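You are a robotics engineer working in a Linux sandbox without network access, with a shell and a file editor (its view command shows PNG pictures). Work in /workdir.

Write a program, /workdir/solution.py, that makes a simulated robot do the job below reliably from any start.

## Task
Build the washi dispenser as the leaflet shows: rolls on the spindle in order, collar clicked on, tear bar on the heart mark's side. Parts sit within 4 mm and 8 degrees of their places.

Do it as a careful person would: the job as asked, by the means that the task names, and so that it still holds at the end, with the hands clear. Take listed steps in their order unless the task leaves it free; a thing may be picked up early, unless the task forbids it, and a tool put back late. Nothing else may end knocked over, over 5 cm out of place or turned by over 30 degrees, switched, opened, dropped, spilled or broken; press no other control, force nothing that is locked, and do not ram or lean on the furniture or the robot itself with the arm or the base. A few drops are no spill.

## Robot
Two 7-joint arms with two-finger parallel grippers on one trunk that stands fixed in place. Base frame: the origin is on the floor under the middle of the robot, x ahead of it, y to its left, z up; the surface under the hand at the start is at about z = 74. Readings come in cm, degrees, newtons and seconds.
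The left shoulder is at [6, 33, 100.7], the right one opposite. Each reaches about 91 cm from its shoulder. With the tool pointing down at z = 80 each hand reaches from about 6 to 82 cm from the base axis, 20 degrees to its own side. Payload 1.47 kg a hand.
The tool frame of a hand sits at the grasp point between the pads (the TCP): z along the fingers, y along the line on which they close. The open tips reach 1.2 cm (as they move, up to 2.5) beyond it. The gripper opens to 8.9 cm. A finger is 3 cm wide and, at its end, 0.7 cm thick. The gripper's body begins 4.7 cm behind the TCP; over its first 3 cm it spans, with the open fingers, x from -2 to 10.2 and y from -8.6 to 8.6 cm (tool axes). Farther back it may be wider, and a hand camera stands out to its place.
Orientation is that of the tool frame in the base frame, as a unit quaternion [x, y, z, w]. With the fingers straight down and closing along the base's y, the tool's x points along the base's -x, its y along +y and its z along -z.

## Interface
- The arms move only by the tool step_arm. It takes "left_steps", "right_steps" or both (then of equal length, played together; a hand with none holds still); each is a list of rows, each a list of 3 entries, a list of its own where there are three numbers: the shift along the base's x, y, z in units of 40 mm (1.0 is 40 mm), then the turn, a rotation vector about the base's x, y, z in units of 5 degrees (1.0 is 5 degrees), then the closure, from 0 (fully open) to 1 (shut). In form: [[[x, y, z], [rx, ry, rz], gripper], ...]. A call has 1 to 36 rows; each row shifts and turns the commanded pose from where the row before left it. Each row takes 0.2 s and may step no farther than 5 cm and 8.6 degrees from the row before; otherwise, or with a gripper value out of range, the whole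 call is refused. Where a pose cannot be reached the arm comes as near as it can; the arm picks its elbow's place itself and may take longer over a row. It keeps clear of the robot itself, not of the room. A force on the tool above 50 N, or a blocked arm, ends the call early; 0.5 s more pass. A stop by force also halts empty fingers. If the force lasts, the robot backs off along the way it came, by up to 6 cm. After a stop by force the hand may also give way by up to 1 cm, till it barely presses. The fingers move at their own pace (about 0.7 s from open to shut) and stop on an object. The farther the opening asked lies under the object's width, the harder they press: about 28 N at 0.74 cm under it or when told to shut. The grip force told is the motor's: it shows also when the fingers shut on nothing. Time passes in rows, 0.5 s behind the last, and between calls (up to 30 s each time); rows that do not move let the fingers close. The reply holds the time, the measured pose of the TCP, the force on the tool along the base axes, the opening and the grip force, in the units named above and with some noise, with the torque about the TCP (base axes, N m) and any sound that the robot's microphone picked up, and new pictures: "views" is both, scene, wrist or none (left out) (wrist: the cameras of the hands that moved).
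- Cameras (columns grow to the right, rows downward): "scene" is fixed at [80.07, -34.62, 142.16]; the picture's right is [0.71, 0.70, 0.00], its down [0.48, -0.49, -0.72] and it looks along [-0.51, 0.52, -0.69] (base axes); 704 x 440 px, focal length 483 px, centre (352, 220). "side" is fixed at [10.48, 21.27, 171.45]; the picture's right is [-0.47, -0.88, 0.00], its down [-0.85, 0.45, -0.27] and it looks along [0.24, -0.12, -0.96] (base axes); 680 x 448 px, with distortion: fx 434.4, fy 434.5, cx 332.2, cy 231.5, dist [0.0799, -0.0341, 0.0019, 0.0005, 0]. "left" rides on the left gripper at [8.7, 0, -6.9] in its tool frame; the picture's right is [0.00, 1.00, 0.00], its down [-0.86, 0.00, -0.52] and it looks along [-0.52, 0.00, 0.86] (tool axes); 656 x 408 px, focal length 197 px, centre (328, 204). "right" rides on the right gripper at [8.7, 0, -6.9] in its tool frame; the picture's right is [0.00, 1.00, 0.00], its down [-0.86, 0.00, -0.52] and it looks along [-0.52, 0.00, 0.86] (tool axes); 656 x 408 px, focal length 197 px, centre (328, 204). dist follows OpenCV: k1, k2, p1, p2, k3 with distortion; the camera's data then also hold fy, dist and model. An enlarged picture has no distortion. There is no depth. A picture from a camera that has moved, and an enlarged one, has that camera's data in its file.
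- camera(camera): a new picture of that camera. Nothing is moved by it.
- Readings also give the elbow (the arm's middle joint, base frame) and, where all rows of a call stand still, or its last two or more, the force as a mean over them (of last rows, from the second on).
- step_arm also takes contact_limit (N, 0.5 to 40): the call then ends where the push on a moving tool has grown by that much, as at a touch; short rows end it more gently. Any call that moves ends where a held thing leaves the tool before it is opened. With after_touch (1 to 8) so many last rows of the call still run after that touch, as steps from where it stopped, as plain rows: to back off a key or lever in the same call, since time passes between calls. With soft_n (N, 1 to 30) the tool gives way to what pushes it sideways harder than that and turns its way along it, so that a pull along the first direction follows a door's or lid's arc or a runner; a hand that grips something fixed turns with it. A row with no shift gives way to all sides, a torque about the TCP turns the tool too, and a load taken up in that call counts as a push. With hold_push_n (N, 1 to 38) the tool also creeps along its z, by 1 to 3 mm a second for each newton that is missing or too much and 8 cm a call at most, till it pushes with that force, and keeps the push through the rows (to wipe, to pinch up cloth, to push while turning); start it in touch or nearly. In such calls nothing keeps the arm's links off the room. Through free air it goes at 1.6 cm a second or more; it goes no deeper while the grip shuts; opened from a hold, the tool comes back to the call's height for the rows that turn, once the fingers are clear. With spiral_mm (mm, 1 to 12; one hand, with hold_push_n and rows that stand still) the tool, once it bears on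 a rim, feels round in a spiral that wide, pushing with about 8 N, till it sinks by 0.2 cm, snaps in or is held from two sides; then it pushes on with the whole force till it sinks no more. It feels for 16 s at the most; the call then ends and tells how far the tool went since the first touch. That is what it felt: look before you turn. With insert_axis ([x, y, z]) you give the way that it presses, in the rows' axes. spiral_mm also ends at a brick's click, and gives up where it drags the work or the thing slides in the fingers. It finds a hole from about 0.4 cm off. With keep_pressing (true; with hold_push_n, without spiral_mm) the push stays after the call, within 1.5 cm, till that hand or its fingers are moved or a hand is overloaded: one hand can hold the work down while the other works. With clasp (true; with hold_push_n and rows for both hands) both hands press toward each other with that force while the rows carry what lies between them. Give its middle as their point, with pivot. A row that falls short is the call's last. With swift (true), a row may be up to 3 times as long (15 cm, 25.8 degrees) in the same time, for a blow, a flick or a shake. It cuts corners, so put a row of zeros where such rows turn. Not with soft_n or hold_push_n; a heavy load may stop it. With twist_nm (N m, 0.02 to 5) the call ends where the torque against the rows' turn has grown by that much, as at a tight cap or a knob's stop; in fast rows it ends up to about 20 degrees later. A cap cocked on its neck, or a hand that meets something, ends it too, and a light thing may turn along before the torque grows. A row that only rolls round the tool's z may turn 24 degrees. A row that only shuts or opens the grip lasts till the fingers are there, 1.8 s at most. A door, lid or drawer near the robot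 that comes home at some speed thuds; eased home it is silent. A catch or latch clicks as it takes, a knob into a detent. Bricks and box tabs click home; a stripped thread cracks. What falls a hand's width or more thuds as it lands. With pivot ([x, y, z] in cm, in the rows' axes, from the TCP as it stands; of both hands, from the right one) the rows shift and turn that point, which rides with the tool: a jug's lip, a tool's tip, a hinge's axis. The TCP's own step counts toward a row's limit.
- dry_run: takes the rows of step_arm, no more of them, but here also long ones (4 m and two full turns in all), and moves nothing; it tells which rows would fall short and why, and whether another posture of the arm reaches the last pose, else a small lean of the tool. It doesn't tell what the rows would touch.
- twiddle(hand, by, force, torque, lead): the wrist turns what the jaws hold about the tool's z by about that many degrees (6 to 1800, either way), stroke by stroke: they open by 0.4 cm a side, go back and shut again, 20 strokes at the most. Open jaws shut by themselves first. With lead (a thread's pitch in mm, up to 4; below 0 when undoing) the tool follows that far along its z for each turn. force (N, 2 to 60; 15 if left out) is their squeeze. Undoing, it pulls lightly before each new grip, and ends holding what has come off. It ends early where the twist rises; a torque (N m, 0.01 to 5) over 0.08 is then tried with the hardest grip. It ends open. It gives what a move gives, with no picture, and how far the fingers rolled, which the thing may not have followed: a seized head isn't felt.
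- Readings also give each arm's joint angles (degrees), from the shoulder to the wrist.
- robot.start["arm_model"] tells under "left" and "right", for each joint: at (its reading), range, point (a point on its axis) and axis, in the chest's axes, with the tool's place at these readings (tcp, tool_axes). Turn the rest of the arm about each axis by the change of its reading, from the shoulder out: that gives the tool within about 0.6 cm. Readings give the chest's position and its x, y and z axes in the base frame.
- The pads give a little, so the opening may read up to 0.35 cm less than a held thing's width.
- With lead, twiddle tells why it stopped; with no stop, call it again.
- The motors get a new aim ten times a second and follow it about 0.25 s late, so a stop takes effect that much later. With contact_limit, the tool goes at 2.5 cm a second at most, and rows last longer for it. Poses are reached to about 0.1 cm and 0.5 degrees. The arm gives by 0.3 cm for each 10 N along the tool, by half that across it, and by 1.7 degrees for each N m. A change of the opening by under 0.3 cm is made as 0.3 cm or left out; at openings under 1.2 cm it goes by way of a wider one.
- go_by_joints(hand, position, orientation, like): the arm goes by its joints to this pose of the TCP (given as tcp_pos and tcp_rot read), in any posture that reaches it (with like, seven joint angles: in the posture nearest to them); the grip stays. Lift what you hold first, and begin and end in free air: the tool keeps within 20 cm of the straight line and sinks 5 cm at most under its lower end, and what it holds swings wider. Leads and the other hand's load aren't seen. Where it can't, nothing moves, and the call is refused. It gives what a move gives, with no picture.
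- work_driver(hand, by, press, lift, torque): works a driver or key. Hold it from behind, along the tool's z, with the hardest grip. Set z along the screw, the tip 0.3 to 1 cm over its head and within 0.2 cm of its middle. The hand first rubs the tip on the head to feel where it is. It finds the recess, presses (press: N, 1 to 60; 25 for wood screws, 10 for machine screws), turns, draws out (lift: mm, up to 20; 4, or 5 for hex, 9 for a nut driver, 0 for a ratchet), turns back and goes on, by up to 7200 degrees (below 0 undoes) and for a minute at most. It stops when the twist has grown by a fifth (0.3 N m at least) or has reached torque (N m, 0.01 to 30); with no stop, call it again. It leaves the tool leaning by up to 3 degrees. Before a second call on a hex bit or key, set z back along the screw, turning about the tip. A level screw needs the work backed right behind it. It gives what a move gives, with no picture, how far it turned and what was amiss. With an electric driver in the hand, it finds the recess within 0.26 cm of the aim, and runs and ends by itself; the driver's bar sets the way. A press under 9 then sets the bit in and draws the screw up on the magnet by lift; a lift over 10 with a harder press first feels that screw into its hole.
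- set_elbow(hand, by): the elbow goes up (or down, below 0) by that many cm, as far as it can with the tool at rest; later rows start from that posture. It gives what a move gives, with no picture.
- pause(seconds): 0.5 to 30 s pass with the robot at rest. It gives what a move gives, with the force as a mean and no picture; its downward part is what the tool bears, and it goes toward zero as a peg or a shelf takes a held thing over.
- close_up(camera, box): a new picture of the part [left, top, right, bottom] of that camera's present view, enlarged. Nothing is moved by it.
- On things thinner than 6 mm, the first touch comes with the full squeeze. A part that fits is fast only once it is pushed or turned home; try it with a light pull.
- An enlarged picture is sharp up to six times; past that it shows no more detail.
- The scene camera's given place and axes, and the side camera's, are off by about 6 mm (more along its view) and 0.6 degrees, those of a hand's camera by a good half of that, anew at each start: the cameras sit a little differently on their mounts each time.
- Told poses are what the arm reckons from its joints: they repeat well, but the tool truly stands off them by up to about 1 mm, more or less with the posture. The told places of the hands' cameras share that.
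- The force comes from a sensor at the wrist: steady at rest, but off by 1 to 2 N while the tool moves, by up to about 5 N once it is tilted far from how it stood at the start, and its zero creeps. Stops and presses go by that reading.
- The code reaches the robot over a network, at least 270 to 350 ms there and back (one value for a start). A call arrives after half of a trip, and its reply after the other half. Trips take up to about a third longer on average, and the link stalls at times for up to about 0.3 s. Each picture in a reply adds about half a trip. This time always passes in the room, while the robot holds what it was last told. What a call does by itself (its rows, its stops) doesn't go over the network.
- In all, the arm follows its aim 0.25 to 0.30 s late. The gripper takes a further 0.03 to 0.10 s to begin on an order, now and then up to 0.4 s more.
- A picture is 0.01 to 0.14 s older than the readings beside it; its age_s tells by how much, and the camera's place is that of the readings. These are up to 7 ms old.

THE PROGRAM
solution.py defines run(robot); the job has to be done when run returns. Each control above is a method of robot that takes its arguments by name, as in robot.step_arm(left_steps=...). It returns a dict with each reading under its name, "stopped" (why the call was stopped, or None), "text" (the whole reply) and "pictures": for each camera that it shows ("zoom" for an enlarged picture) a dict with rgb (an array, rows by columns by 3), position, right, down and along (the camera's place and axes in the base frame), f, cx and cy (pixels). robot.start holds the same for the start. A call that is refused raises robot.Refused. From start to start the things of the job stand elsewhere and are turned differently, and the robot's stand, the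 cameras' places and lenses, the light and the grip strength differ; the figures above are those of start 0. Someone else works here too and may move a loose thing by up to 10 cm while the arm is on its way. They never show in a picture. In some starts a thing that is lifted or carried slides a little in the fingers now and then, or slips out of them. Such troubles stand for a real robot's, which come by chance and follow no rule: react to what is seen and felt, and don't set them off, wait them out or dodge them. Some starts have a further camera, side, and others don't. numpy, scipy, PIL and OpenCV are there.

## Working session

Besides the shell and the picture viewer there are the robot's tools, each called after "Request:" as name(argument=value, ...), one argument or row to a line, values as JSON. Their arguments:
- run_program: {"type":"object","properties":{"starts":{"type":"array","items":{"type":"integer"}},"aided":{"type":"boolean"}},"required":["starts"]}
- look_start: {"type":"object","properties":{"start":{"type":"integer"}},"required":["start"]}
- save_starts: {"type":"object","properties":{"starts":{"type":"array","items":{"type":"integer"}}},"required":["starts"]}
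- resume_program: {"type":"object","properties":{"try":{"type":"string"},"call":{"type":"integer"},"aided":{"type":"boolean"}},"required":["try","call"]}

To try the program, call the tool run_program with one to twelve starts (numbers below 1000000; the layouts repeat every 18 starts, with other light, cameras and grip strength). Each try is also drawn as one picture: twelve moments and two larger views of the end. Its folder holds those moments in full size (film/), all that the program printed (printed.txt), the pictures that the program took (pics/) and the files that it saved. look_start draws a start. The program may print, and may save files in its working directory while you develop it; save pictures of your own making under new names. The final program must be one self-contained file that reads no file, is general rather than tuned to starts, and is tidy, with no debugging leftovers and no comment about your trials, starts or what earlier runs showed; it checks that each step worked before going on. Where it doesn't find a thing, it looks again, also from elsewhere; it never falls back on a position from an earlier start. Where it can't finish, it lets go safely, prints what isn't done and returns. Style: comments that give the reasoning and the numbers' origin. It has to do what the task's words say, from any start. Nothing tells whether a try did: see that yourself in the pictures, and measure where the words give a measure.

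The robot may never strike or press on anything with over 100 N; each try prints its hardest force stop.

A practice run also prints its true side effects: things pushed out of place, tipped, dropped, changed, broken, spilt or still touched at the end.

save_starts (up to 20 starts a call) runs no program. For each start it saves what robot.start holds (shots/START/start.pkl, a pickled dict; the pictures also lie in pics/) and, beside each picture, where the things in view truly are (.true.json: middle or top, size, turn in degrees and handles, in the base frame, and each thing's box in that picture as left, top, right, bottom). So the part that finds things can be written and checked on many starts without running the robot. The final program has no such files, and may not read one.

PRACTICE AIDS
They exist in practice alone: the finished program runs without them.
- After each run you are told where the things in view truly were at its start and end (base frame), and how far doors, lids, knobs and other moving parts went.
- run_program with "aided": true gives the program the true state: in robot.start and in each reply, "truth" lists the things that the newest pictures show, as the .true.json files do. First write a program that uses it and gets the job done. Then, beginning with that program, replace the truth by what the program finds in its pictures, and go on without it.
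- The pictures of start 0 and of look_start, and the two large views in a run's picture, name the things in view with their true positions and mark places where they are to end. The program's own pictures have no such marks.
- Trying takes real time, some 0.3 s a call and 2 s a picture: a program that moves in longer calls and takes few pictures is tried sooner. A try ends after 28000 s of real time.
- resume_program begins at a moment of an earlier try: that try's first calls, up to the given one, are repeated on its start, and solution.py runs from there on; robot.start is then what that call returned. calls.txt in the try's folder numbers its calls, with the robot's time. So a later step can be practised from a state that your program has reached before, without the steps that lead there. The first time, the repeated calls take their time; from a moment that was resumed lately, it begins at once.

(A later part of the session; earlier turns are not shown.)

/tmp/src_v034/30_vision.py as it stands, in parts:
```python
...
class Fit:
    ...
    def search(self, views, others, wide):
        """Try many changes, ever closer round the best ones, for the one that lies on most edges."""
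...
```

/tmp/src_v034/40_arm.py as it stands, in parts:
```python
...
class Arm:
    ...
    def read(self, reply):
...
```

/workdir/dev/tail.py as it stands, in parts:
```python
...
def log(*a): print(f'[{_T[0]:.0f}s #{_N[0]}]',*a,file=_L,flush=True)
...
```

```bash
cd /workdir; awk '/TROUBLE/{f=1} f{print} /STEP teal/{exit}' runs/035_start475/log.txt | grep -E "TROUBLE|RECOG|VERIFY|PLAN|CONFIRM|STEP|BOARD|TEXT" | cut -c1-200; sed -n 285,372p src/70_job.py
```

```text
[203s #107] TROUBLE the pink roll isn't seen in its place
[212s #112] BOARD [39.09 -2.91 75.  ] [0.09 0.03]
[212s #113] RECOG first cheek [36.09 16.5  76.75] [ 0. -0.  1.] [ 1.  0. -0.]
[212s #114] RECOG second cheek [30.09 16.49 76.75] [0. 0. 1.] [ 1.  0. -0.]
[212s #115] RECOG tear bar [45.6  15.93 76.5 ] [0.   0.02 1.  ] [-1.  0.  0.]
[212s #125] RECOG teal roll [ 52.75 -14.96  75.74] [-0. -0.  1.] [0. 1. 0.]
[212s #126] RECOG orange roll [ 38.34 -27.1   75.75] [ 0. -0.  1.] [-0.  1.  0.]
[212s #127] RECOG purple roll [25.18  0.73 75.75] [ 0. -0.  1.] [-0.  1.  0.]
[212s #128] RECOG black roll [ 45.14 -16.98  75.74] [ 0. -0.  1.] [0. 1. 0.]
[212s #129] RECOG collar [ 23.76 -17.61  75.53] [-0.58 -0.    0.81] [ 0. -1. -0.]
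[212s #132] RECOG spindle [48.94 -8.16 83.14] [ 0.03 -0.04 -1.  ] [-0.76  0.65 -0.05]
[265s #148] RECOG spindle [49.3  -8.93 81.95] [-0.    0.06  1.  ] [ 0.76 -0.65  0.04]
[265s #148] VERIFY spindle [48.94 -8.16 83.14] REFUTED
[272s #160] RECOG spindle [48.92 -8.17 83.14] [ 0.03 -0.04 -1.  ] [ 0.87 -0.5   0.04]
[272s #162] RECOG spindle [48.92 -8.17 83.13] [ 0.03 -0.04 -1.  ] [-0.76  0.65 -0.05]
[272s #170] RECOG pink roll [ 52.74 -14.97  76.86] [-0.36  0.49  0.79] [-0.64 -0.75  0.18]
[272s #173] RECOG spindle [49.57 -8.89 83.  ] [-0.19  0.2   0.96] [ 0.04  0.98 -0.19]
[327s #180] VERIFY spindle [49.57 -8.89 83.  ] REFUTED
[336s #192] RECOG spindle [49.4  -8.98 83.03] [-0.1   0.23  0.97] [-0.87  0.46 -0.19]
[336s #193] RECOG spindle [48.94 -8.12 83.14] [ 0.03 -0.04 -1.  ] [-0.76  0.65 -0.05]
[336s #195] RECOG spindle [48.94 -8.11 83.15] [ 0.03 -0.04 -1.  ] [-0.76  0.65 -0.05]
[336s #218] RECOG spindle [48.94 -8.12 83.15] [ 0.03 -0.04 -1.  ] [ 0.87 -0.5   0.05]
[424s #234] RECOG spindle [49.3  -8.9  81.95] [-0.    0.07  1.  ] [-0.87  0.5  -0.04]
[424s #234] VERIFY spindle [48.94 -8.12 83.15] REFUTED
[432s #246] RECOG spindle [49.56 -8.89 83.  ] [-0.19  0.19  0.96] [-0.83  0.49 -0.26]
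[474s #262] VERIFY spindle [49.56 -8.89 83.  ] REFUTED
[482s #274] RECOG spindle [48.96 -8.15 83.15] [ 0.03 -0.04 -1.  ] [ 0.87 -0.5   0.04]
[482s #276] RECOG spindle [48.96 -8.15 83.15] [ 0.03 -0.04 -1.  ] [-0.76  0.65 -0.05]
[482s #287] RECOG spindle [48.96 -8.16 83.14] [ 0.03 -0.04 -1.  ] [-0.   -1.    0.04]
[531s #302] RECOG spindle [49.45 -8.49 81.95] [0.   0.01 1.  ] [-0.87  0.5  -0.  ]
[559s #318] RECOG pink roll [49.15 -8.35 85.18] [-0.03  0.14  0.99] [ 0.    0.99 -0.14]
[573s #321] RECOG pink roll [49.17 -8.43 85.33] [-0.04  0.15  0.99] [ 0.    0.99 -0.15]
[573s #321] VERIFY pink roll [49.15 -8.35 85.18] [0.16 0.82]
[588s #327] CONFIRM pink roll 2 0.84 443 [ 0.11 -0.01  0.02  0.14  0.1   0.  ] | host 0.58 341 [-0.17 -0.    0.    0.62  0.02 -0.  ] | obs [array([ 0.16, -0.13,  0.15])] ('ERR', array([0.  , 0.07, 6.6
[588s #327] PLAN pink roll right [ 34.  10.  -0. 110.  -9.  63. -66.] w 4.2 G [0.   0.   1.93] [ 0.  0. -1.] open 6.0 1.9s
[644s #352] CONFIRM pink roll 2 0.81 304 [-0.09 -0.    0.08  0.32  0.31 -0.  ] | host 0.58 306 [ 0.01  0.04 -0.1   0.47 -0.08  0.  ] | obs [array([-0.13, -0.01,  0.  ])] ('ERR', array([-0.02,  0.02,  
[652s #354] STEP teal roll
        turns = [1.5, 1.5, 0.01] if host is self.spindle else [0.3, 0.3, wide]

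        def fits():
            return [self.part_fit(part, wide), Fit(host.shape, host.pose, [0.25 * wide, 0.25 * wide, 0.15] + turns)]

        screens = [self.screens_of(part), self.screens_of(part, host) + [(part.shape, part.pose)]]
        both = fits()
        for view in views:
            for fit, alone, hiding in zip(both, fits(), screens):
                if alone.settle([view], hiding).score > SEEN:
                    fit.matches += alone.matches
        for slack in (2.5, 1.6, 1.3):
            # The two arms' told poses disagree by a millimetre or two.
            adjust(both, views[1:], [0.15] * 3 + [0.25] * 3)
            screens[1][-1] = part.shape, both[0].pose
            for fit, hiding in zip(both, screens):
                fit.match(views, hiding, slack)
        return both

    def confirm(self, joint, views):
        """Whether the pictures show the part in its place."""
        part, host = self.sight(joint, views)
        if part.score < 0.8 * joint.part.kind.sure or host.score < SEEN:
            return False
        joint.part.pose, joint.host.pose = part.pose, host.pose
        return joint.made()

    def look_round(self, joint, azimuth):
        """Pictures of a joint from two sides."""
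        views = []
        for side in (azimuth, azimuth + 90):
            arm = self.look_from_above(self.arms, joint.pose[:3, 3], side + np.array([0, 20, -20, 180]), 50, 29)
            if arm:
                views.append(self.picture(arm, joint))
        return views

    # -------------------------------------------------- handling

    def grip(self, arm, part, grasp, opening):
        """From a few centimetres before the part, go in and close on it."""
        T = part.pose @ grasp.tool
        arm.ask(opening)
        arm.move(backed(T, 4), 0.5, contact_limit=6)
        if grasp.by_edges:
            # So thin a part leaves no room for an error in height: feel for what it lies on.
            arm.move(backed(T, 0.5), 0.5, contact_limit=6)
            arm.line(backed(T, -0.5), 0.05, contact_limit=3)
        else:
            arm.move(T, 0.5, contact_limit=6)
        arm.open_to(grasp.width - grasp.squeeze)
        if not arm.grips(grasp.width):
            raise Trouble(f"the fingers closed to {arm.width:.1f} cm on the {part.name}")
        # Closing has drawn the part to the middle between the pads.
        hold = inv(arm.tool) @ part.pose
        arm.take(part, shifted(hold, (inv(grasp.tool) - hold)[1, 3] * Y))

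    def pick(self, joint):
        """Take the part up. It is looked at again from just above, in case it has been moved."""
        part = joint.part
        for _ in range(3):
            plan = self.plan_pick(joint)
            if plan is None:
                self.shift(joint)
                raise Trouble(f"the fingers had no room at the {part.name}")
            arm, q, grasp, likeness, opening = plan
            before = part.pose = part.pose @ likeness
            self.make_way(arm)
            self.travel(arm, q)
            fit, view = self.examine(arm, part, before)
            # If it has been found in this very place again, it only shows poorly from here.
            sure = part.sure * (0.6 if self.staleness(arm, before @ grasp.tool) else 1)
            self.tried.append((arm, before @ grasp.tool))
            if fit.score < sure or (part.kind is ROLLS and self.roll_at(view, fit.pose) is not part):
                raise Trouble(f"the {part.name} is no longer where it was")
            part.pose = self.grounded(part, fit.pose, view.eye)
            T = part.pose @ grasp.tool
            distance, turning = apart(before, part.pose)
            if distance < 1.5 and turning < 20 and crowding(hand_at(T, opening), self.scenery(part)) < np.inf:
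                break
        else:
            raise Trouble(f"the fingers have no room at the {part.name}")
        self.grip(arm, part, grasp, opening)
        self.taken_at = q, T
        arm.move(shifted(arm.tool, 2.5 * Z), 0.4, contact_limit=15)
        arm.move(shifted(arm.aim, 4 * Z))
        return arm

    def shift(self, joint):
```

```bash
cd /workdir; for s in 472 442; do echo == $s; grep -n -B14 -A0 "TROUBLE the orange roll isn't" runs/034_start$s/log.txt | cut -c1-210 | grep -E "sight|line|LOWER|CONFIRM|open"; awk "/TROUBLE the orange roll isn't/{f=1} f{print} /STEP purple/{if(f)exit}" runs/034_start$s/log.txt | grep -E "orange|STEP" | grep -E "RECOG|VERIFY|PLAN|CONFIRM|STEP" | cut -c1-170; done; python3 - <<'E'
import re,glob,numpy as np
rows=[]
for f in sorted(glob.glob('/workdir/runs/03[1-5]_*/log.txt')):
    L=open(f).read().split('\n')
    for i,l in enumerate(L):
        if 'LOWER' in l and 'roll' in l:
            ln=[x for x in L[i-6:i] if '  line' in x][-4:]
            w=[float(re.search(r' w ([\d.]+)',x)[1]) for x in ln]
            err=[np.array(re.search(r'err \[([^\]]*)\]',x)[1].split(),float) for x in ln]
            conf=next((x for x in L[i:i+12] if 'CONFIRM' in x),'')
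            tr=any('TROUBLE' in x for x in L[i:i+8])
            if len(w)==4: rows.append((f[14:26],l.split('LOWER')[1][:20],w,tr,np.round(err[1][:2],2)))
dw=np.array([r[2][2]-r[2][1] for r in rows]); print(len(rows),np.histogram(dw,[-1,-.02,.02,.05,.08,.12,1]))
for r,d in zip(rows,dw):
    if r[3] or d>0.05 or 'False' in r[1]: print(*r)
E
```

```text
== 472
275-[382s #195] sight orange roll 2 0.71 385 [-0.02  0.2   0.02 -0.39 -0.52 -0.02] | host 0.62 739 [-0.02  0.03  0.11  0.83 -0.06 -0.  ] | obs [array([ 0.06, -0.04, -0.31])] 
276-[387s #196]   line right [49.05 -3.49 89.55] err [-0.11  0.07  0.02] [-0.09 -0.05 -0.16] F [0.0, 0.5, -0.3] w 4.03 
277-[388s #197]   line right [49.17 -3.56 88.95] err [-0.11  0.04  0.01] [-0.09 -0.05 -0.16] F [-0.1, 0.5, -0.2] w 4.03 
278-[392s #198]   line right [49.16 -3.53 87.75] err [-0.01  0.04  0.12] [-0.11 -0.21 -0.16] F [0.8, 0.9, 2.5] w 4.03 
279-[394s #200]   line right [49.16 -3.53 84.22] err [-0.01  0.01  3.28] [-0.16  0.04 -0.16] F [0.1, 0.6, -0.1] w 4.17 stopped in row 3 (
280-[394s #200] LOWER orange roll True height 0.5666666666666668 off [ 0.1  -0.03  3.18]
281-[397s #202]   open right 4.97 -> 4.93 0.0 F [0.1, 0.5, 0.0]
282-[400s #203]   line right [49.15 -3.63 92.57] err [-0.05  0.06  0.11] [0. 0. 0.] F [0.1, 0.6, 0.2] w 4.93 
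283-[403s #205]   open right 8.9 -> 8.88 0.0 F [0.2, 0.6, 0.0]
284-[403s #207] CONFIRM orange roll 2 0.62 174 [ 0.04 -0.03 -1.39 -0.61  0.8   0.  ] | host 0.47 502 [-0.    0.    0.02 -0.79  0.1   0.  ] | obs [array([0.1 , 0.15, 0.03])] ('ERR', array([-0.04, -0.02, -1.42]),
[412s #217] RECOG orange roll [49.24 -3.46 85.7 ] [0.08 0.19 0.98] [ 0.01  0.98 -0.2 ]
[425s #222] RECOG orange roll [49.26 -3.45 85.62] [0.07 0.21 0.98] [ 0.01  0.98 -0.21]
[425s #222] VERIFY orange roll [49.24 -3.46 85.7 ] [0.09 0.91]
[439s #228] CONFIRM orange roll 2 0.86 441 [-0.12  0.1   0.1   0.1   0.08 -0.  ] | host 0.62 647 [-0.16  0.09  0.06  0.6   0.01  0.  ] | obs [array([-0.09,  0.02,  0.05])
[439s #228] PLAN orange roll right [39. 23. -0. 91. -7. 77. -3.] w 4.2 G [0.   0.   1.93] [ 0.  0. -1.] open 6.0 1.0s
[485s #252] CONFIRM orange roll 2 0.82 215 [ 0.04 -0.02 -0.02  0.15  0.22  0.  ] | host 0.49 477 [-0.03  0.03 -0.    0.1  -0.08  0.  ] | obs [array([ 0.08, -0.11, -0.11])
[490s #253] STEP purple roll
== 442
210-[304s #152] sight orange roll 2 0.7 334 [-0.06 -0.02  0.08 -0.14 -0.53  0.01] | host 0.69 731 [-0.02  0.02  0.04  0.72 -0.43 -0.  ] | obs [array([ 0.07, -0.28, -0.15])] 
211-[308s #153]   line right [49.27 -8.53 89.55] err [ 0.   -0.08  0.04] [-0.02 -0.16 -0.11] F [0.0, 0.4, -0.1] w 4.08 
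212-[309s #154]   line right [49.26 -8.44 88.95] err [ 0.03 -0.1   0.06] [-0.02 -0.16 -0.11] F [-0.1, 0.4, -0.2] w 4.08 
213-[313s #155]   line right [49.24 -8.43 87.75] err [ 0.02 -0.11 -0.  ] [-0.17 -0.1  -0.11] F [0.0, 0.4, -0.2] w 4.21 
214-[315s #157]   line right [49.24 -8.43 84.22] err [ 0.12 -0.1   3.29] [-0.17 -0.1  -0.11] F [0.2, 0.4, -1.0] w 4.21 stopped in row 4 (
215-[315s #157] LOWER orange roll True height 0.5666666666666668 off [ 0.09 -0.    3.19]
216-[318s #159]   open right 5.01 -> 5.05 0.0 F [0.1, 0.4, -0.2]
217-[321s #160]   line right [49.3  -8.63 92.52] err [-0.13 -0.06  0.1 ] [0. 0. 0.] F [-0.1, 0.4, -0.3] w 5.05 
218-[324s #162]   open right 8.9 -> 8.88 0.1 F [-0.1, 0.3, -0.2]
219-[324s #164] CONFIRM orange roll 2 0.5 202 [-0.02  0.02 -1.29  0.99 -1.56  0.  ] | host 0.53 479 [-0.03 -0.02 -0.07 -0.42  0.37  0.  ] | obs [array([-0.08, -0.11, -0.07])] ('ERR', array([ 0.06,  0.03, -1.22]
[336s #176] RECOG orange roll [49.45 -8.47 85.17] [0.04 0.08 1.  ] [-0.02  1.   -0.08]
[350s #181] RECOG orange roll [49.28 -8.43 85.51] [0.14 0.13 0.98] [-0.03  0.99 -0.13]
[350s #181] VERIFY orange roll [49.45 -8.47 85.17] [0.39 6.55]
[358s #185] CONFIRM orange roll 2 0.88 444 [ 0.03  0.    0.08 -0.23  0.1  -0.  ] | host 0.67 656 [ 0.07  0.07  0.18 -0.04 -0.35 -0.  ] | obs [array([0.08, 0.1 , 0.12])] (
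[358s #185] PLAN orange roll right [ 31.  18.  -0.  97.  -2.  75. -14.] w 4.2 G [0.   0.   1.93] [ 0.  0. -1.] open 6.0 3.3s
[404s #209] CONFIRM orange roll 2 0.86 281 [-0.07  0.04  0.01  0.15  0.32  0.  ] | host 0.58 510 [ 0.    0.01 -0.02 -0.14  0.13 -0.  ] | obs [array([-0.  , -0.12,  0.2 ])
[409s #210] STEP purple roll
300 (array([  0,  20,   9,  54,  98, 119]), array([-1.  , -0.02,  0.02,  0.05,  0.08,  0.12,  1.  ]))
031_start103  pink roll True heig [3.95, 3.95, 4.03, 4.08] False [-0.08  0.04]
031_start103  teal roll True heig [3.95, 3.95, 4.03, 4.03] False [-0.04  0.05]
031_start103  orange roll True he [4.03, 4.03, 4.16, 4.16] False [-0.02 -0.09]
031_start103  purple roll True he [4.0, 4.0, 4.11, 4.16] False [-0.06 -0.06]
031_start103  black roll True hei [3.95, 3.95, 4.08, 4.08] False [-0.04 -0.05]
031_start104  pink roll True heig [4.09, 4.09, 4.19, 4.19] False [-0.07 -0.02]
031_start104  teal roll True heig [3.97, 3.97, 4.03, 4.03] False [ 0.02 -0.08]
031_start104  orange roll True he [4.03, 4.03, 4.15, 4.15] False [-0.   -0.03]
031_start104  purple roll True he [4.0, 4.0, 4.12, 4.15] False [ 0.02 -0.05]
031_start104  black roll True hei [4.09, 4.09, 4.15, 4.19] False [ 0.02 -0.01]
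031_start107  pink roll True heig [3.95, 3.95, 4.08, 4.08] False [-0.03  0.1 ]
031_start107  teal roll True heig [4.05, 4.05, 4.16, 4.16] False [0.03 0.01]
031_start107  orange roll True he [4.05, 4.05, 4.12, 4.12] False [ 0.03 -0.1 ]
031_start107  black roll True hei [4.05, 4.05, 4.12, 4.08] False [-0.    0.03]
031_start116  pink roll True heig [4.04, 4.04, 4.2, 4.2] False [0.05 0.07]
031_start116  teal roll True heig [4.04, 4.04, 4.15, 4.2] False [ 0.01 -0.04]
031_start116  orange roll True he [4.04, 4.04, 4.15, 4.15] False [-0.01 -0.1 ]
031_start116  purple roll True he [3.96, 3.96, 4.04, 4.04] False [0.04 0.05]
031_start116  black roll True hei [4.04, 4.04, 4.15, 4.15] False [ 0.   -0.07]
031_start408  pink roll True heig [4.05, 4.05, 4.2, 4.2] False [0.07 0.11]
031_start408  teal roll True heig [4.05, 4.05, 4.15, 4.2] False [-0.1  -0.05]
031_start408  orange roll True he [4.0, 4.0, 4.12, 4.12] False [-0.04  0.02]
031_start408  purple roll True he [3.95, 3.95, 4.05, 4.05] False [0.05 0.01]
031_start408  black roll True hei [4.05, 4.05, 4.15, 4.15] False [ 0.15 -0.15]
031_start412  pink roll True heig [4.08, 4.08, 4.15, 4.15] False [-0.02  0.06]
031_start412  teal roll True heig [4.12, 4.12, 4.2, 4.2] False [-0.04  0.04]
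031_start412  orange roll True he [4.05, 4.05, 4.12, 4.12] False [-0.04  0.04]
031_start412  purple roll True he [3.95, 3.95, 4.08, 4.08] False [0.06 0.02]
031_start412  black roll True hei [4.0, 4.0, 4.12, 4.12] False [ 0.01 -0.07]
031_start413  pink roll True heig [4.07, 4.07, 4.2, 4.2] False [-0.05 -0.04]
031_start413  teal roll True heig [4.0, 4.0, 4.12, 4.12] False [-0.07 -0.1 ]
031_start413  orange roll True he [4.07, 4.07, 4.2, 4.2] False [-0.04 -0.  ]
031_start413  purple roll True he [4.05, 4.05, 4.12, 4.12] False [-0.   -0.04]
031_start413  black roll True hei [3.96, 3.96, 4.05, 4.05] False [-0.   -0.05]
031_start414  pink roll True heig [4.09, 4.09, 4.19, 4.19] False [0.09 0.01]
031_start414  teal roll True heig [4.09, 4.09, 4.16, 4.19] False [-0.02 -0.17]
031_start414  orange roll True he [4.03, 4.03, 4.16, 4.16] False [ 0.02 -0.05]
031_start414  purple roll True he [4.03, 4.03, 4.16, 4.16] False [ 0.03 -0.03]
031_start414  black roll True hei [4.09, 4.09, 4.16, 4.19] False [0.06 0.1 ]
031_start415  pink roll True heig [4.03, 4.03, 4.16, 4.16] False [-0.   -0.06]
031_start415  teal roll True heig [3.96, 3.96, 4.03, 4.03] False [-0.01 -0.03]
031_start415  orange roll True he [3.99, 3.99, 4.16, 4.16] False [ 0.01 -0.17]
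031_start415  purple roll True he [4.03, 4.03, 4.16, 4.16] False [-0.12 -0.04]
031_start415  black roll True hei [3.96, 3.96, 4.03, 4.03] False [-0.01  0.13]
031_start416  pink roll True heig [4.05, 4.05, 4.12, 4.12] False [0.06 0.01]
031_start416  teal roll True heig [3.91, 3.91, 4.05, 4.05] False [-0.03  0.02]
031_start416  orange roll True he [3.96, 3.96, 4.05, 4.05] False [ 0.02 -0.04]
031_start416  purple roll True he [4.05, 4.05, 4.16, 4.16] False [-0.02  0.01]
031_start416  black roll True hei [3.96, 3.96, 4.05, 4.05] False [-0.06 -0.06]
031_start417  pink roll True heig [4.08, 4.08, 4.15, 4.2] False [-0.01 -0.09]
031_start417  teal roll True heig [4.08, 4.08, 4.2, 4.2] False [ 0.   -0.07]
031_start417  purple roll True he [4.04, 4.04, 4.12, 4.15] False [0.02 0.03]
031_start997  pink roll True heig [3.96, 3.96, 4.08, 4.08] False [-0.03 -0.08]
031_start997  teal roll True heig [4.0, 4.0, 4.08, 4.08] False [-0.01 -0.01]
031_start997  orange roll True he [4.05, 4.05, 4.17, 4.2] False [0.02 0.1 ]
031_start997  purple roll True he [4.0, 4.0, 4.11, 4.11] False [-0.02 -0.08]
031_start997  black roll True hei [4.05, 4.05, 4.17, 4.17] False [-0.06  0.04]
032_start418  pink roll True heig [4.0, 4.0, 4.16, 4.16] False [-0.03  0.09]
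032_start418  teal roll True heig [4.05, 4.05, 4.16, 4.2] False [-0.06  0.08]
032_start418  orange roll True he [4.05, 4.05, 4.05, 4.16] True [ 0.03 -0.28]
032_start418  purple roll True he [4.05, 4.05, 4.2, 4.2] True [-0.08 -0.05]
032_start418  black roll True hei [4.0, 4.0, 4.07, 4.16] False [-0.01 -0.12]
032_start419  pink roll True heig [3.97, 3.97, 4.06, 4.06] False [-0.09  0.09]
032_start419  teal roll True heig [4.0, 4.0, 4.06, 4.06] False [ 0.02 -0.07]
032_start419  orange roll True he [4.0, 4.0, 4.06, 4.06] False [-0.04  0.05]
032_start419  purple roll True he [4.03, 4.03, 4.13, 4.16] False [-0.08  0.19]
032_start419  black roll True hei [4.06, 4.06, 4.19, 4.19] False [-0.07 -0.01]
032_start420  pink roll True heig [4.08, 4.08, 4.21, 4.21] False [-0.1  -0.02]
032_start420  teal roll True heig [4.0, 4.0, 4.08, 4.08] False [-0.11 -0.08]
032_start420  orange roll True he [4.05, 4.05, 4.13, 4.16] False [ 0.07 -0.11]
032_start420  purple roll True he [4.05, 4.05, 4.13, 4.16] False [-0.05  0.05]
032_start420  black roll True hei [4.05, 4.05, 4.13, 4.13] False [-0.02 -0.06]
032_start421  pink roll True heig [3.99, 3.99, 4.08, 4.08] False [ 0.02 -0.03]
032_start421  teal roll True heig [3.99, 3.99, 4.08, 4.08] False [-0.02  0.02]
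032_start421  orange roll True he [4.08, 4.08, 4.17, 4.2] False [-0.01  0.07]
032_start421  purple roll True he [3.99, 3.99, 4.08, 4.11] False [-0.07 -0.03]
032_start421  black roll True hei [4.08, 4.08, 4.17, 4.17] False [-0.11  0.02]
032_start423  pink roll True heig [4.0, 4.0, 4.13, 4.16] False [ 0.09 -0.04]
032_start423  teal roll True heig [4.05, 4.05, 4.16, 4.21] False [-0.04  0.04]
032_start423  orange roll True he [4.0, 4.0, 4.13, 4.16] False [ 0.03 -0.05]
032_start423  purple roll True he [4.0, 4.0, 4.13, 4.13] False [0.03 0.1 ]
032_start423  black roll True hei [4.08, 4.08, 4.16, 4.16] False [-0.02 -0.09]
032_start424  pink roll True heig [4.0, 4.0, 4.15, 4.15] False [0.09 0.07]
032_start424  teal roll True heig [4.05, 4.05, 4.15, 4.2] False [0.03 0.06]
032_start424  orange roll True he [4.0, 4.0, 4.12, 4.15] False [-0.02 -0.03]
032_start424  purple roll True he [4.05, 4.05, 4.15, 4.15] False [0.02 0.  ]
032_start424  black roll True hei [4.0, 4.0, 4.12, 4.15] False [ 0.03 -0.08]
032_start425  pink roll True heig [4.03, 4.03, 4.19, 4.19] False [0.04 0.16]
032_start425  teal roll True heig [3.96, 3.96, 4.09, 4.09] False [ 0.06 -0.05]
032_start425  orange roll True he [4.03, 4.03, 4.19, 4.19] False [ 0.03 -0.04]
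032_start425  purple roll True he [4.03, 4.03, 4.16, 4.19] False [-0.05 -0.07]
032_start425  black roll True hei [4.03, 4.03, 4.16, 4.16] False [-0.06 -0.09]
032_start426  pink roll True heig [4.07, 4.07, 4.2, 4.2] False [0.06 0.05]
032_start426  teal roll True heig [4.0, 4.0, 4.07, 4.07] False [0.03 0.07]
032_start426  orange roll True he [4.0, 4.0, 4.12, 4.12] False [0.08 0.04]
032_start426  purple roll True he [3.96, 3.96, 4.05, 4.05] False [-0.08  0.09]
032_start426  black roll True hei [4.05, 4.05, 4.12, 4.16] False [0.02 0.14]
032_start427  pink roll True heig [4.09, 4.09, 4.16, 4.19] False [-0.05 -0.04]
032_start427  teal roll True heig [3.99, 3.99, 4.09, 4.12] False [0.14 0.04]
032_start427  orange roll True he [4.03, 4.03, 4.12, 4.16] False [-0.02 -0.06]
032_start427  black roll True hei [3.99, 3.99, 4.09, 4.12] False [-0.03 -0.06]
032_start428  pink roll True heig [4.08, 4.08, 4.16, 4.16] False [0.02 0.02]
032_start428  teal roll True heig [4.04, 4.04, 4.16, 4.16] False [ 0.09 -0.08]
032_start428  orange roll True he [4.08, 4.08, 4.2, 4.2] False [0.01 0.05]
032_start428  black roll True hei [4.08, 4.08, 4.2, 4.2] False [0.02 0.06]
032_start429  pink roll True heig [4.06, 4.06, 4.21, 4.21] False [-0.04 -0.04]
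032_start429  teal roll True heig [4.06, 4.06, 4.17, 4.21] False [-0.01 -0.01]
032_start429  orange roll True he [4.02, 4.02, 4.13, 4.17] False [ 0.06 -0.07]
032_start429  purple roll True he [4.06, 4.06, 4.13, 4.17] False [ 0.   -0.03]
032_start429  black roll True hei [3.98, 3.98, 4.06, 4.06] False [-0.06 -0.06]
033_start422  pink roll True heig [4.01, 4.01, 4.08, 4.08] False [0.   0.11]
033_start422  teal roll True heig [4.03, 4.03, 4.15, 4.2] False [-0.01  0.14]
033_start422  orange roll True he [4.03, 4.03, 4.2, 4.2] False [-0.06 -0.09]
033_start422  purple roll True he [4.08, 4.08, 4.2, 4.2] False [0.  0.1]
033_start422  black roll True hei [3.96, 3.96, 4.03, 4.03] False [ 0.   -0.05]
033_start430  pink roll True heig [4.0, 4.0, 4.1, 4.18] False [ 0.04 -0.01]
033_start430  teal roll True heig [4.07, 4.07, 4.18, 4.21] False [ 0.   -0.01]
033_start430  orange roll True he [4.03, 4.03, 4.1, 4.1] False [-0.07 -0.14]
033_start430  black roll True hei [4.03, 4.03, 4.1, 4.1] False [ 0.02 -0.02]
033_start431  pink roll True heig [4.08, 4.08, 4.2, 4.2] False [0.03 0.08]
033_start431  teal roll True heig [4.05, 4.05, 4.11, 4.11] False [-0.04 -0.04]
033_start431  orange roll True he [3.99, 3.99, 4.05, 4.05] False [-0.02  0.05]
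033_start431  purple roll True he [3.99, 3.99, 4.08, 4.11] False [ 0.05 -0.12]
033_start431  black roll True hei [3.99, 3.99, 4.05, 4.08] False [0.03 0.03]
033_start432  pink roll True heig [4.03, 4.03, 4.17, 4.17] False [0.17 0.09]
033_start432  orange roll True he [4.0, 4.0, 4.12, 4.17] False [-0.04 -0.04]
033_start432  purple roll True he [4.03, 4.03, 4.17, 4.17] False [ 0.03 -0.06]
033_start432  black roll True hei [3.95, 3.95, 4.09, 4.09] False [0.06 0.1 ]
033_start433  pink roll True heig [4.04, 4.04, 4.16, 4.16] False [ 0.02 -0.04]
033_start433  teal roll True heig [3.96, 3.96, 4.08, 4.08] False [-0.04 -0.01]
033_start433  orange roll True he [4.0, 4.0, 4.12, 4.16] False [ 0. -0.]
033_start433  purple roll True he [4.04, 4.04, 4.16, 4.16] False [-0.01  0.02]
033_start433  black roll True hei [3.96, 3.96, 4.04, 4.04] False [-0.07 -0.04]
033_start434  teal roll True heig [4.01, 4.01, 4.08, 4.08] False [0.05 0.03]
033_start434  orange roll True he [4.01, 4.01, 4.08, 4.08] False [0.04 0.08]
033_start434  purple roll True he [4.05, 4.05, 4.12, 4.16] False [0.  0.2]
033_start434  black roll True hei [3.95, 3.95, 4.05, 4.05] False [ 0.01 -0.09]
033_start435  teal roll True heig [4.04, 4.04, 4.2, 4.2] False [ 0.02 -0.03]
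033_start435  orange roll True he [3.96, 3.96, 4.08, 4.08] False [-0.06  0.11]
033_start435  black roll True hei [4.08, 4.08, 4.24, 4.2] False [-0.03  0.01]
033_start436  pink roll True heig [4.0, 4.0, 4.13, 4.13] False [0.06 0.03]
033_start436  teal roll True heig [4.0, 4.0, 4.06, 4.06] False [ 0.04 -0.01]
033_start436  orange roll True he [4.06, 4.06, 4.19, 4.19] False [0.07 0.04]
033_start436  purple roll True he [4.06, 4.06, 4.19, 4.19] False [0.06 0.13]
033_start436  black roll True hei [4.03, 4.03, 4.13, 4.16] False [0.01 0.  ]
033_start440  pink roll True heig [3.97, 3.97, 4.05, 4.05] False [-0.01 -0.06]
033_start440  teal roll True heig [4.08, 4.08, 4.21, 4.21] False [0.1  0.06]
033_start440  orange roll True he [4.08, 4.08, 4.21, 4.21] False [-0.03 -0.01]
033_start440  purple roll True he [3.97, 3.97, 4.08, 4.08] False [-0.01 -0.02]
033_start440  black roll True hei [3.97, 3.97, 4.05, 4.05] False [ 0.06 -0.01]
033_start451  pink roll True heig [3.99, 3.99, 4.14, 4.14] False [-0.03  0.05]
033_start451  teal roll True heig [3.95, 3.95, 4.03, 4.03] False [0.02 0.  ]
033_start451  orange roll True he [3.99, 3.99, 4.14, 4.14] False [ 0.03 -0.  ]
033_start451  purple roll True he [4.03, 4.03, 4.14, 4.14] False [ 0.04 -0.14]
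033_start451  black roll True hei [3.99, 3.99, 4.14, 4.14] False [0.01 0.  ]
033_start453  pink roll True heig [4.03, 4.03, 4.1, 4.14] False [0.06 0.07]
033_start453  teal roll True heig [4.07, 4.07, 4.22, 4.22] False [ 0.03 -0.02]
033_start453  purple roll True he [4.03, 4.03, 4.1, 4.14] False [-0.01  0.02]
033_start453  black roll True hei [4.1, 4.1, 4.22, 4.26] False [0.   0.05]
033_start458  pink roll True heig [3.95, 3.95, 4.03, 4.03] False [ 0.04 -0.04]
033_start458  teal roll True heig [3.95, 3.95, 4.07, 4.1] False [-0.03 -0.04]
033_start458  orange roll True he [4.03, 4.03, 4.14, 4.22] False [-0.03 -0.02]
033_start458  purple roll True he [3.95, 3.95, 4.07, 4.07] False [-0.03  0.04]
033_start458  black roll True hei [3.95, 3.95, 4.03, 4.03] False [ 0.08 -0.07]
034_start436  pink roll True heig [4.06, 4.06, 4.16, 4.19] False [-0.09 -0.14]
034_start436  teal roll True heig [4.0, 4.0, 4.06, 4.06] False [-0.05 -0.03]
034_start436  orange roll True he [4.06, 4.06, 4.19, 4.19] False [ 0.06 -0.2 ]
034_start436  purple roll True he [4.06, 4.06, 4.19, 4.19] False [0.09 0.11]
034_start436  black roll True hei [4.03, 4.03, 4.13, 4.16] False [-0.07  0.05]
034_start437  pink roll True heig [4.0, 4.0, 4.12, 4.12] False [0.   0.02]
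034_start437  teal roll True heig [3.97, 3.97, 4.09, 4.09] False [ 0.04 -0.04]
034_start437  orange roll True he [3.97, 3.97, 4.03, 4.09] False [-0.06  0.07]
034_start437  purple roll True he [4.0, 4.0, 4.12, 4.12] False [0.04 0.08]
034_start437  black roll True hei [4.03, 4.03, 4.21, 4.21] False [-0.01  0.05]
034_start438  pink roll True heig [4.05, 4.05, 4.16, 4.21] False [0.   0.06]
034_start438  teal roll True heig [4.0, 4.0, 4.07, 4.07] False [0.03 0.07]
034_start438  orange roll True he [4.05, 4.05, 4.16, 4.16] False [ 0.12 -0.02]
034_start438  purple roll True he [4.0, 4.0, 4.16, 4.16] False [-0.08 -0.08]
034_start438  black roll True hei [4.0, 4.0, 4.12, 4.12] False [-0.16  0.03]
034_start439  pink roll True heig [4.0, 4.0, 4.08, 4.08] False [ 0.05 -0.13]
034_start439  teal roll True heig [4.0, 4.0, 4.08, 4.11] False [-0.07  0.07]
034_start439  orange roll True he [3.96, 3.96, 4.05, 4.05] False [-0.06 -0.1 ]
034_start439  purple roll True he [4.0, 4.0, 4.08, 4.08] False [-0.05  0.06]
034_start439  black roll True hei [4.05, 4.05, 4.17, 4.17] False [0.04 0.05]
034_start441  pink roll True heig [4.03, 4.03, 4.16, 4.16] False [ 0.03 -0.07]
034_start441  teal roll True heig [4.03, 4.03, 4.16, 4.16] False [-0.12  0.08]
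034_start441  orange roll True he [4.0, 4.0, 4.09, 4.16] False [-0.08 -0.01]
034_start441  purple roll True he [4.03, 4.03, 4.19, 4.19] False [0.05 0.03]
034_start441  black roll True hei [4.0, 4.0, 4.12, 4.12] False [0.03 0.1 ]
034_start442  pink roll True heig [4.0, 4.0, 4.13, 4.13] False [0.13 0.09]
034_start442  teal roll True heig [4.0, 4.0, 4.08, 4.08] False [-0.01 -0.09]
034_start442  orange roll True he [4.08, 4.08, 4.21, 4.21] True [ 0.03 -0.1 ]
034_start442  purple roll True he [3.97, 3.97, 4.05, 4.05] False [-0.06 -0.04]
034_start443  pink roll True heig [4.05, 4.05, 4.2, 4.2] False [-0.04  0.02]
034_start443  teal roll True heig [3.95, 3.95, 4.08, 4.08] False [ 0.04 -0.02]
034_start443  orange roll True he [3.95, 3.95, 4.08, 4.08] False [0.08 0.09]
034_start443  black roll True hei [4.01, 4.01, 4.16, 4.16] False [-0.08 -0.02]
034_start444  pink roll True heig [3.95, 3.95, 4.03, 4.03] False [0.06 0.1 ]
034_start444  teal roll True heig [3.95, 3.95, 4.03, 4.09] False [-0.03  0.1 ]
034_start444  orange roll True he [3.99, 3.99, 4.13, 4.13] False [0.03 0.02]
034_start444  purple roll True he [4.03, 4.03, 4.17, 4.2] False [ 0.08 -0.  ]
034_start444  black roll True hei [3.99, 3.99, 4.13, 4.17] False [ 0.14 -0.03]
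034_start445  pink roll True heig [3.98, 3.98, 4.06, 4.06] False [ 0.08 -0.01]
034_start445  teal roll True heig [4.02, 4.02, 4.1, 4.1] False [-0.07  0.09]
034_start445  orange roll True he [4.02, 4.02, 4.17, 4.17] False [-0.05  0.05]
034_start445  purple roll True he [4.02, 4.02, 4.13, 4.17] False [-0.07  0.1 ]
034_start445  black roll True hei [3.98, 3.98, 4.1, 4.1] False [0.07 0.12]
034_start446  pink roll True heig [3.99, 3.99, 4.16, 4.16] False [-0.07 -0.02]
034_start446  teal roll True heig [3.99, 3.99, 4.16, 4.16] False [0. 0.]
034_start446  orange roll True he [3.99, 3.99, 4.12, 4.12] False [-0.07  0.07]
034_start446  black roll True hei [4.03, 4.03, 4.16, 4.19] False [-0.04 -0.08]
034_start454  pink roll True heig [4.03, 4.03, 4.16, 4.2] False [-0.09 -0.02]
034_start454  teal roll True heig [4.03, 4.03, 4.16, 4.2] False [-0.09 -0.09]
034_start454  orange roll True he [4.03, 4.03, 4.2, 4.2] False [-0.01 -0.02]
034_start454  purple roll True he [4.03, 4.03, 4.16, 4.2] False [0.03 0.1 ]
034_start472  pink roll True heig [4.03, 4.03, 4.17, 4.17] False [-0.01  0.01]
034_start472  teal roll True heig [4.03, 4.03, 4.2, 4.2] False [ 0.01 -0.07]
034_start472  orange roll True he [4.03, 4.03, 4.03, 4.17] True [-0.11  0.04]
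034_start472  purple roll True he [3.95, 3.95, 4.03, 4.03] False [-0.04  0.06]
034_start472  black roll True hei [4.03, 4.03, 4.12, 4.17] False [-0.03  0.07]
035_start439  pink roll True heig [4.05, 4.05, 4.11, 4.11] False [ 0.02 -0.04]
035_start439  teal roll True heig [4.0, 4.0, 4.08, 4.08] False [0.07 0.01]
035_start439  orange roll True he [4.08, 4.08, 4.2, 4.2] False [0.02 0.15]
035_start439  purple roll True he [4.0, 4.0, 4.11, 4.11] False [0.08 0.04]
035_start439  black roll True hei [4.08, 4.08, 4.17, 4.17] False [0.02 0.04]
035_start473  pink roll True heig [4.01, 4.01, 4.08, 4.12] False [ 0.02 -0.01]
035_start473  orange roll True he [3.95, 3.95, 4.08, 4.08] False [ 0.04 -0.01]
035_start473  purple roll True he [4.05, 4.05, 4.16, 4.16] False [0.07 0.08]
035_start473  black roll True hei [4.05, 4.05, 4.2, 4.2] False [0.08 0.05]
035_start474  pink roll True heig [3.97, 3.97, 4.09, 4.09] False [-0.08 -0.09]
035_start474  teal roll True heig [4.0, 4.0, 4.09, 4.09] False [0.01 0.08]
035_start474  purple roll True he [4.0, 4.0, 4.15, 4.15] False [ 0.   -0.02]
035_start474  black roll True hei [4.0, 4.0, 4.12, 4.12] False [0.1  0.13]
035_start475  pink roll True heig [3.96, 3.96, 4.07, 4.03] True [ 0.05 -0.  ]
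035_start475  teal roll True heig [4.0, 4.0, 4.07, 4.07] False [-0.06  0.05]
035_start475  orange roll True he [3.96, 3.96, 4.03, 4.03] False [-0.03  0.02]
035_start475  purple roll True he [4.0, 4.0, 4.1, 4.1] False [ 0.04 -0.03]
035_start475  black roll True hei [4.03, 4.03, 4.18, 4.18] False [ 0.04 -0.06]
035_start476  pink roll True heig [4.08, 4.08, 4.2, 4.2] False [ 0.02 -0.  ]
035_start476  teal roll True heig [4.08, 4.08, 4.2, 4.2] False [-0.09  0.11]
035_start476  orange roll True he [4.08, 4.08, 4.2, 4.2] False [-0.03 -0.01]
035_start476  purple roll True he [4.0, 4.0, 4.08, 4.05] False [0. 0.]
035_start476  black roll True hei [3.96, 3.96, 4.05, 4.05] False [0.02 0.01]
035_start477  pink roll True heig [4.05, 4.05, 4.16, 4.16] False [-0.04  0.02]
035_start477  teal roll True heig [4.07, 4.07, 4.21, 4.21] False [-0.06  0.24]
035_start477  orange roll True he [4.07, 4.07, 4.16, 4.16] False [-0.01 -0.04]
035_start477  purple roll True he [4.07, 4.07, 4.16, 4.16] False [-0.02  0.04]
035_start477  black roll True hei [4.05, 4.05, 4.12, 4.12] False [-0.01 -0.02]
035_start478  pink roll True heig [4.0, 4.0, 4.12, 4.12] False [-0.06 -0.01]
035_start478  teal roll True heig [3.97, 3.97, 4.09, 4.09] False [ 0.02 -0.05]
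035_start478  orange roll True he [4.09, 4.09, 4.15, 4.21] False [-0.03 -0.02]
035_start478  purple roll True he [3.97, 3.97, 4.03, 4.03] False [-0.09 -0.05]
035_start478  black roll True hei [4.0, 4.0, 4.09, 4.09] False [ 0.02 -0.  ]
035_start479  pink roll True heig [3.97, 3.97, 4.05, 4.05] False [-0.    0.04]
035_start479  teal roll True heig [3.92, 3.92, 4.0, 4.05] False [-0.    0.06]
035_start479  purple roll True he [4.08, 4.08, 4.21, 4.21] False [-0.02 -0.07]
035_start479  black roll True hei [4.05, 4.05, 4.16, 4.16] False [-0.06 -0.01]
035_start480  pink roll True heig [4.06, 4.06, 4.21, 4.21] False [-0.06 -0.12]
035_start480  teal roll True heig [3.98, 3.98, 4.06, 4.06] False [0.02 0.01]
035_start480  purple roll True he [3.98, 3.98, 4.06, 4.06] False [-0.02 -0.  ]
035_start480  black roll True hei [4.06, 4.06, 4.13, 4.17] False [-0.1   0.02]
035_start481  pink roll True heig [4.07, 4.07, 4.21, 4.21] False [-0.06 -0.02]
035_start481  teal roll True heig [4.03, 4.03, 4.1, 4.1] False [-0.07  0.04]
035_start481  orange roll True he [4.03, 4.03, 4.18, 4.18] False [ 0.04 -0.04]
035_start481  black roll True hei [4.0, 4.0, 4.07, 4.07] False [0.04 0.06]
035_start482  pink roll True heig [4.08, 4.08, 4.16, 4.16] False [-0.04  0.03]
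035_start482  teal roll True heig [4.08, 4.08, 4.16, 4.2] False [-0.13  0.13]
035_start482  orange roll True he [4.04, 4.04, 4.12, 4.16] False [-0.02  0.06]
035_start482  black roll True hei [4.08, 4.08, 4.16, 4.2] False [0.03 0.07]
035_start483  pink roll True heig [3.97, 3.97, 4.06, 4.06] False [-0.14 -0.03]
035_start483  teal roll True heig [4.06, 4.06, 4.19, 4.19] False [ 0.02 -0.04]
035_start483  orange roll True he [4.03, 4.03, 4.13, 4.16] False [-0.07 -0.08]
035_start483  purple roll True he [4.03, 4.03, 4.13, 4.16] False [-0.05  0.  ]
```

```bash
cd /workdir; python3 - <<'E'
import re,glob,numpy as np
rows=[]
for f in sorted(glob.glob('/workdir/runs/03[0-5]_*/log.txt')):
    L=open(f).read().split('\n')
    for i,l in enumerate(L):
        if 'LOWER' in l and 'roll' in l:
            off=np.array(re.search(r'off \[([^\]]*)\]',l)[1].split(),float)
            tr=any('TROUBLE' in x for x in L[i:i+8])
            ln=[x for x in L[i-6:i] if '  line' in x][-2:]
            rows.append((f[14:26],l.split('LOWER')[1][:17],off[2],tr,[re.search(r'F (\[[^\]]*\])',x)[1] for x in ln]))
z=np.array([r[2] for r in rows]); print(len(z),np.histogram(z,[-1,0,.2,.5,1,2,3,9]))
for r in rows:
    if r[2]>0.5 or r[3]: print(*r)
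E
grep -n "BARREL_END\|PIN_END\|ROLL_H\b" src/20_parts.py | head; sed -n '/def line/,/def swing_to/p' src/40_arm.py
```

```text
304 (array([220,  75,   0,   0,   1,   1,   7]), array([-1. ,  0. ,  0.2,  0.5,  1. ,  2. ,  3. ,  9. ]))
032_start418  orange roll True 3.54 True ['[0.0, 0.0, 0.8]', '[-0.1, 0.1, 0.1]']
032_start418  purple roll True 2.21 True ['[-0.3, 0.0, 0.2]', '[-0.5, -0.1, -0.5]']
032_start424  orange roll Fals 3.86 False ['[-0.2, 0.1, 0.2]', '[0.1, -0.1, 0.8]']
033_start432  teal roll False  3.76 False ['[0.1, -0.1, 0.2]', '[0.2, -0.2, 0.2]']
034_start442  orange roll True 3.19 True ['[0.0, 0.4, -0.2]', '[0.2, 0.4, -1.0]']
034_start443  black roll False 1.4 False ['[0.3, 0.2, 0.4]', '[0.3, 0.6, 0.5]']
034_start472  orange roll True 3.18 True ['[0.8, 0.9, 2.5]', '[0.1, 0.6, -0.1]']
035_start473  teal roll False  3.84 False ['[0.5, -0.2, 0.5]', '[0.3, -0.1, 0.4]']
035_start475  pink roll True h 3.45 True ['[0.4, 0.2, 0.6]', '[0.0, 0.4, -0.4]']
13:PIN_END, FLANGE_FOOT, FLANGE_TOP, BARREL_END = 6.5, -5.15, -3.95, 3.95
15:SPINDLE = (Shape(tint=WOOD).rod(PIN_R, 0.1 - PIN_END, FLANGE_FOOT).rod(FLANGE_R, FLANGE_FOOT + 0.14, FLANGE_TOP - 0.14)
16:           .rod(BARREL_R, FLANGE_TOP, BARREL_END - 0.33).rod(PIN_R, BARREL_END - 0.33, PIN_END - 0.1)
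17:           .rim(PIN_R, -PIN_END, -1, 0.1).rim(FLANGE_R, FLANGE_FOOT, -1, 0.14).rim(FLANGE_R, FLANGE_TOP, 1, 0.14)
18:           .rim(BARREL_R, BARREL_END, 1, 0.33).rim(PIN_R, PIN_END, 1, 0.1))
21:ROLL_R, ROLL_H, COLLAR_R, COLLAR_H = 2.1, 1.5, 1.9, 1.2
22:ROLL = Shape().rod(ROLL_R, -ROLL_H / 2, ROLL_H / 2)
    def line(self, T, pace=1.5, **options):
        """Go straight to T at pace cm a row; tells whether the move ran to its end."""
        shift, twist = T[:3, 3] - self.aim[:3, 3], rotvec(T[:3, :3] @ self.aim[:3, :3].T)
        count = int(max(np.linalg.norm(shift) / pace, np.linalg.norm(twist) / 4)) + 1
        rows = [[(shift / count / 4).tolist(), (twist / count / 5).tolist(), self.closure]] * count
        self.aim = T
        return all(self.rows(rows[k:k + 36], **options) for k in range(0, count, 36))

    def move(self, T, pace=1.5, **options):
        """A straight move that has to arrive. After a push the robot's aim lies off the hand; that is made up for."""
        for _ in range(2):
            unstopped = self.line(T, pace, **options)
            distance, off = apart(self.tool, T)
            if unstopped and distance < 0.5 and off < 3:
                return
            self.aim = self.tool
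            if not unstopped or distance > 1.2:
                break
        raise Trouble(f"the {self.side} hand was stopped {distance:.1f} cm short")

    def swing_to(self, q, splits=2):
```

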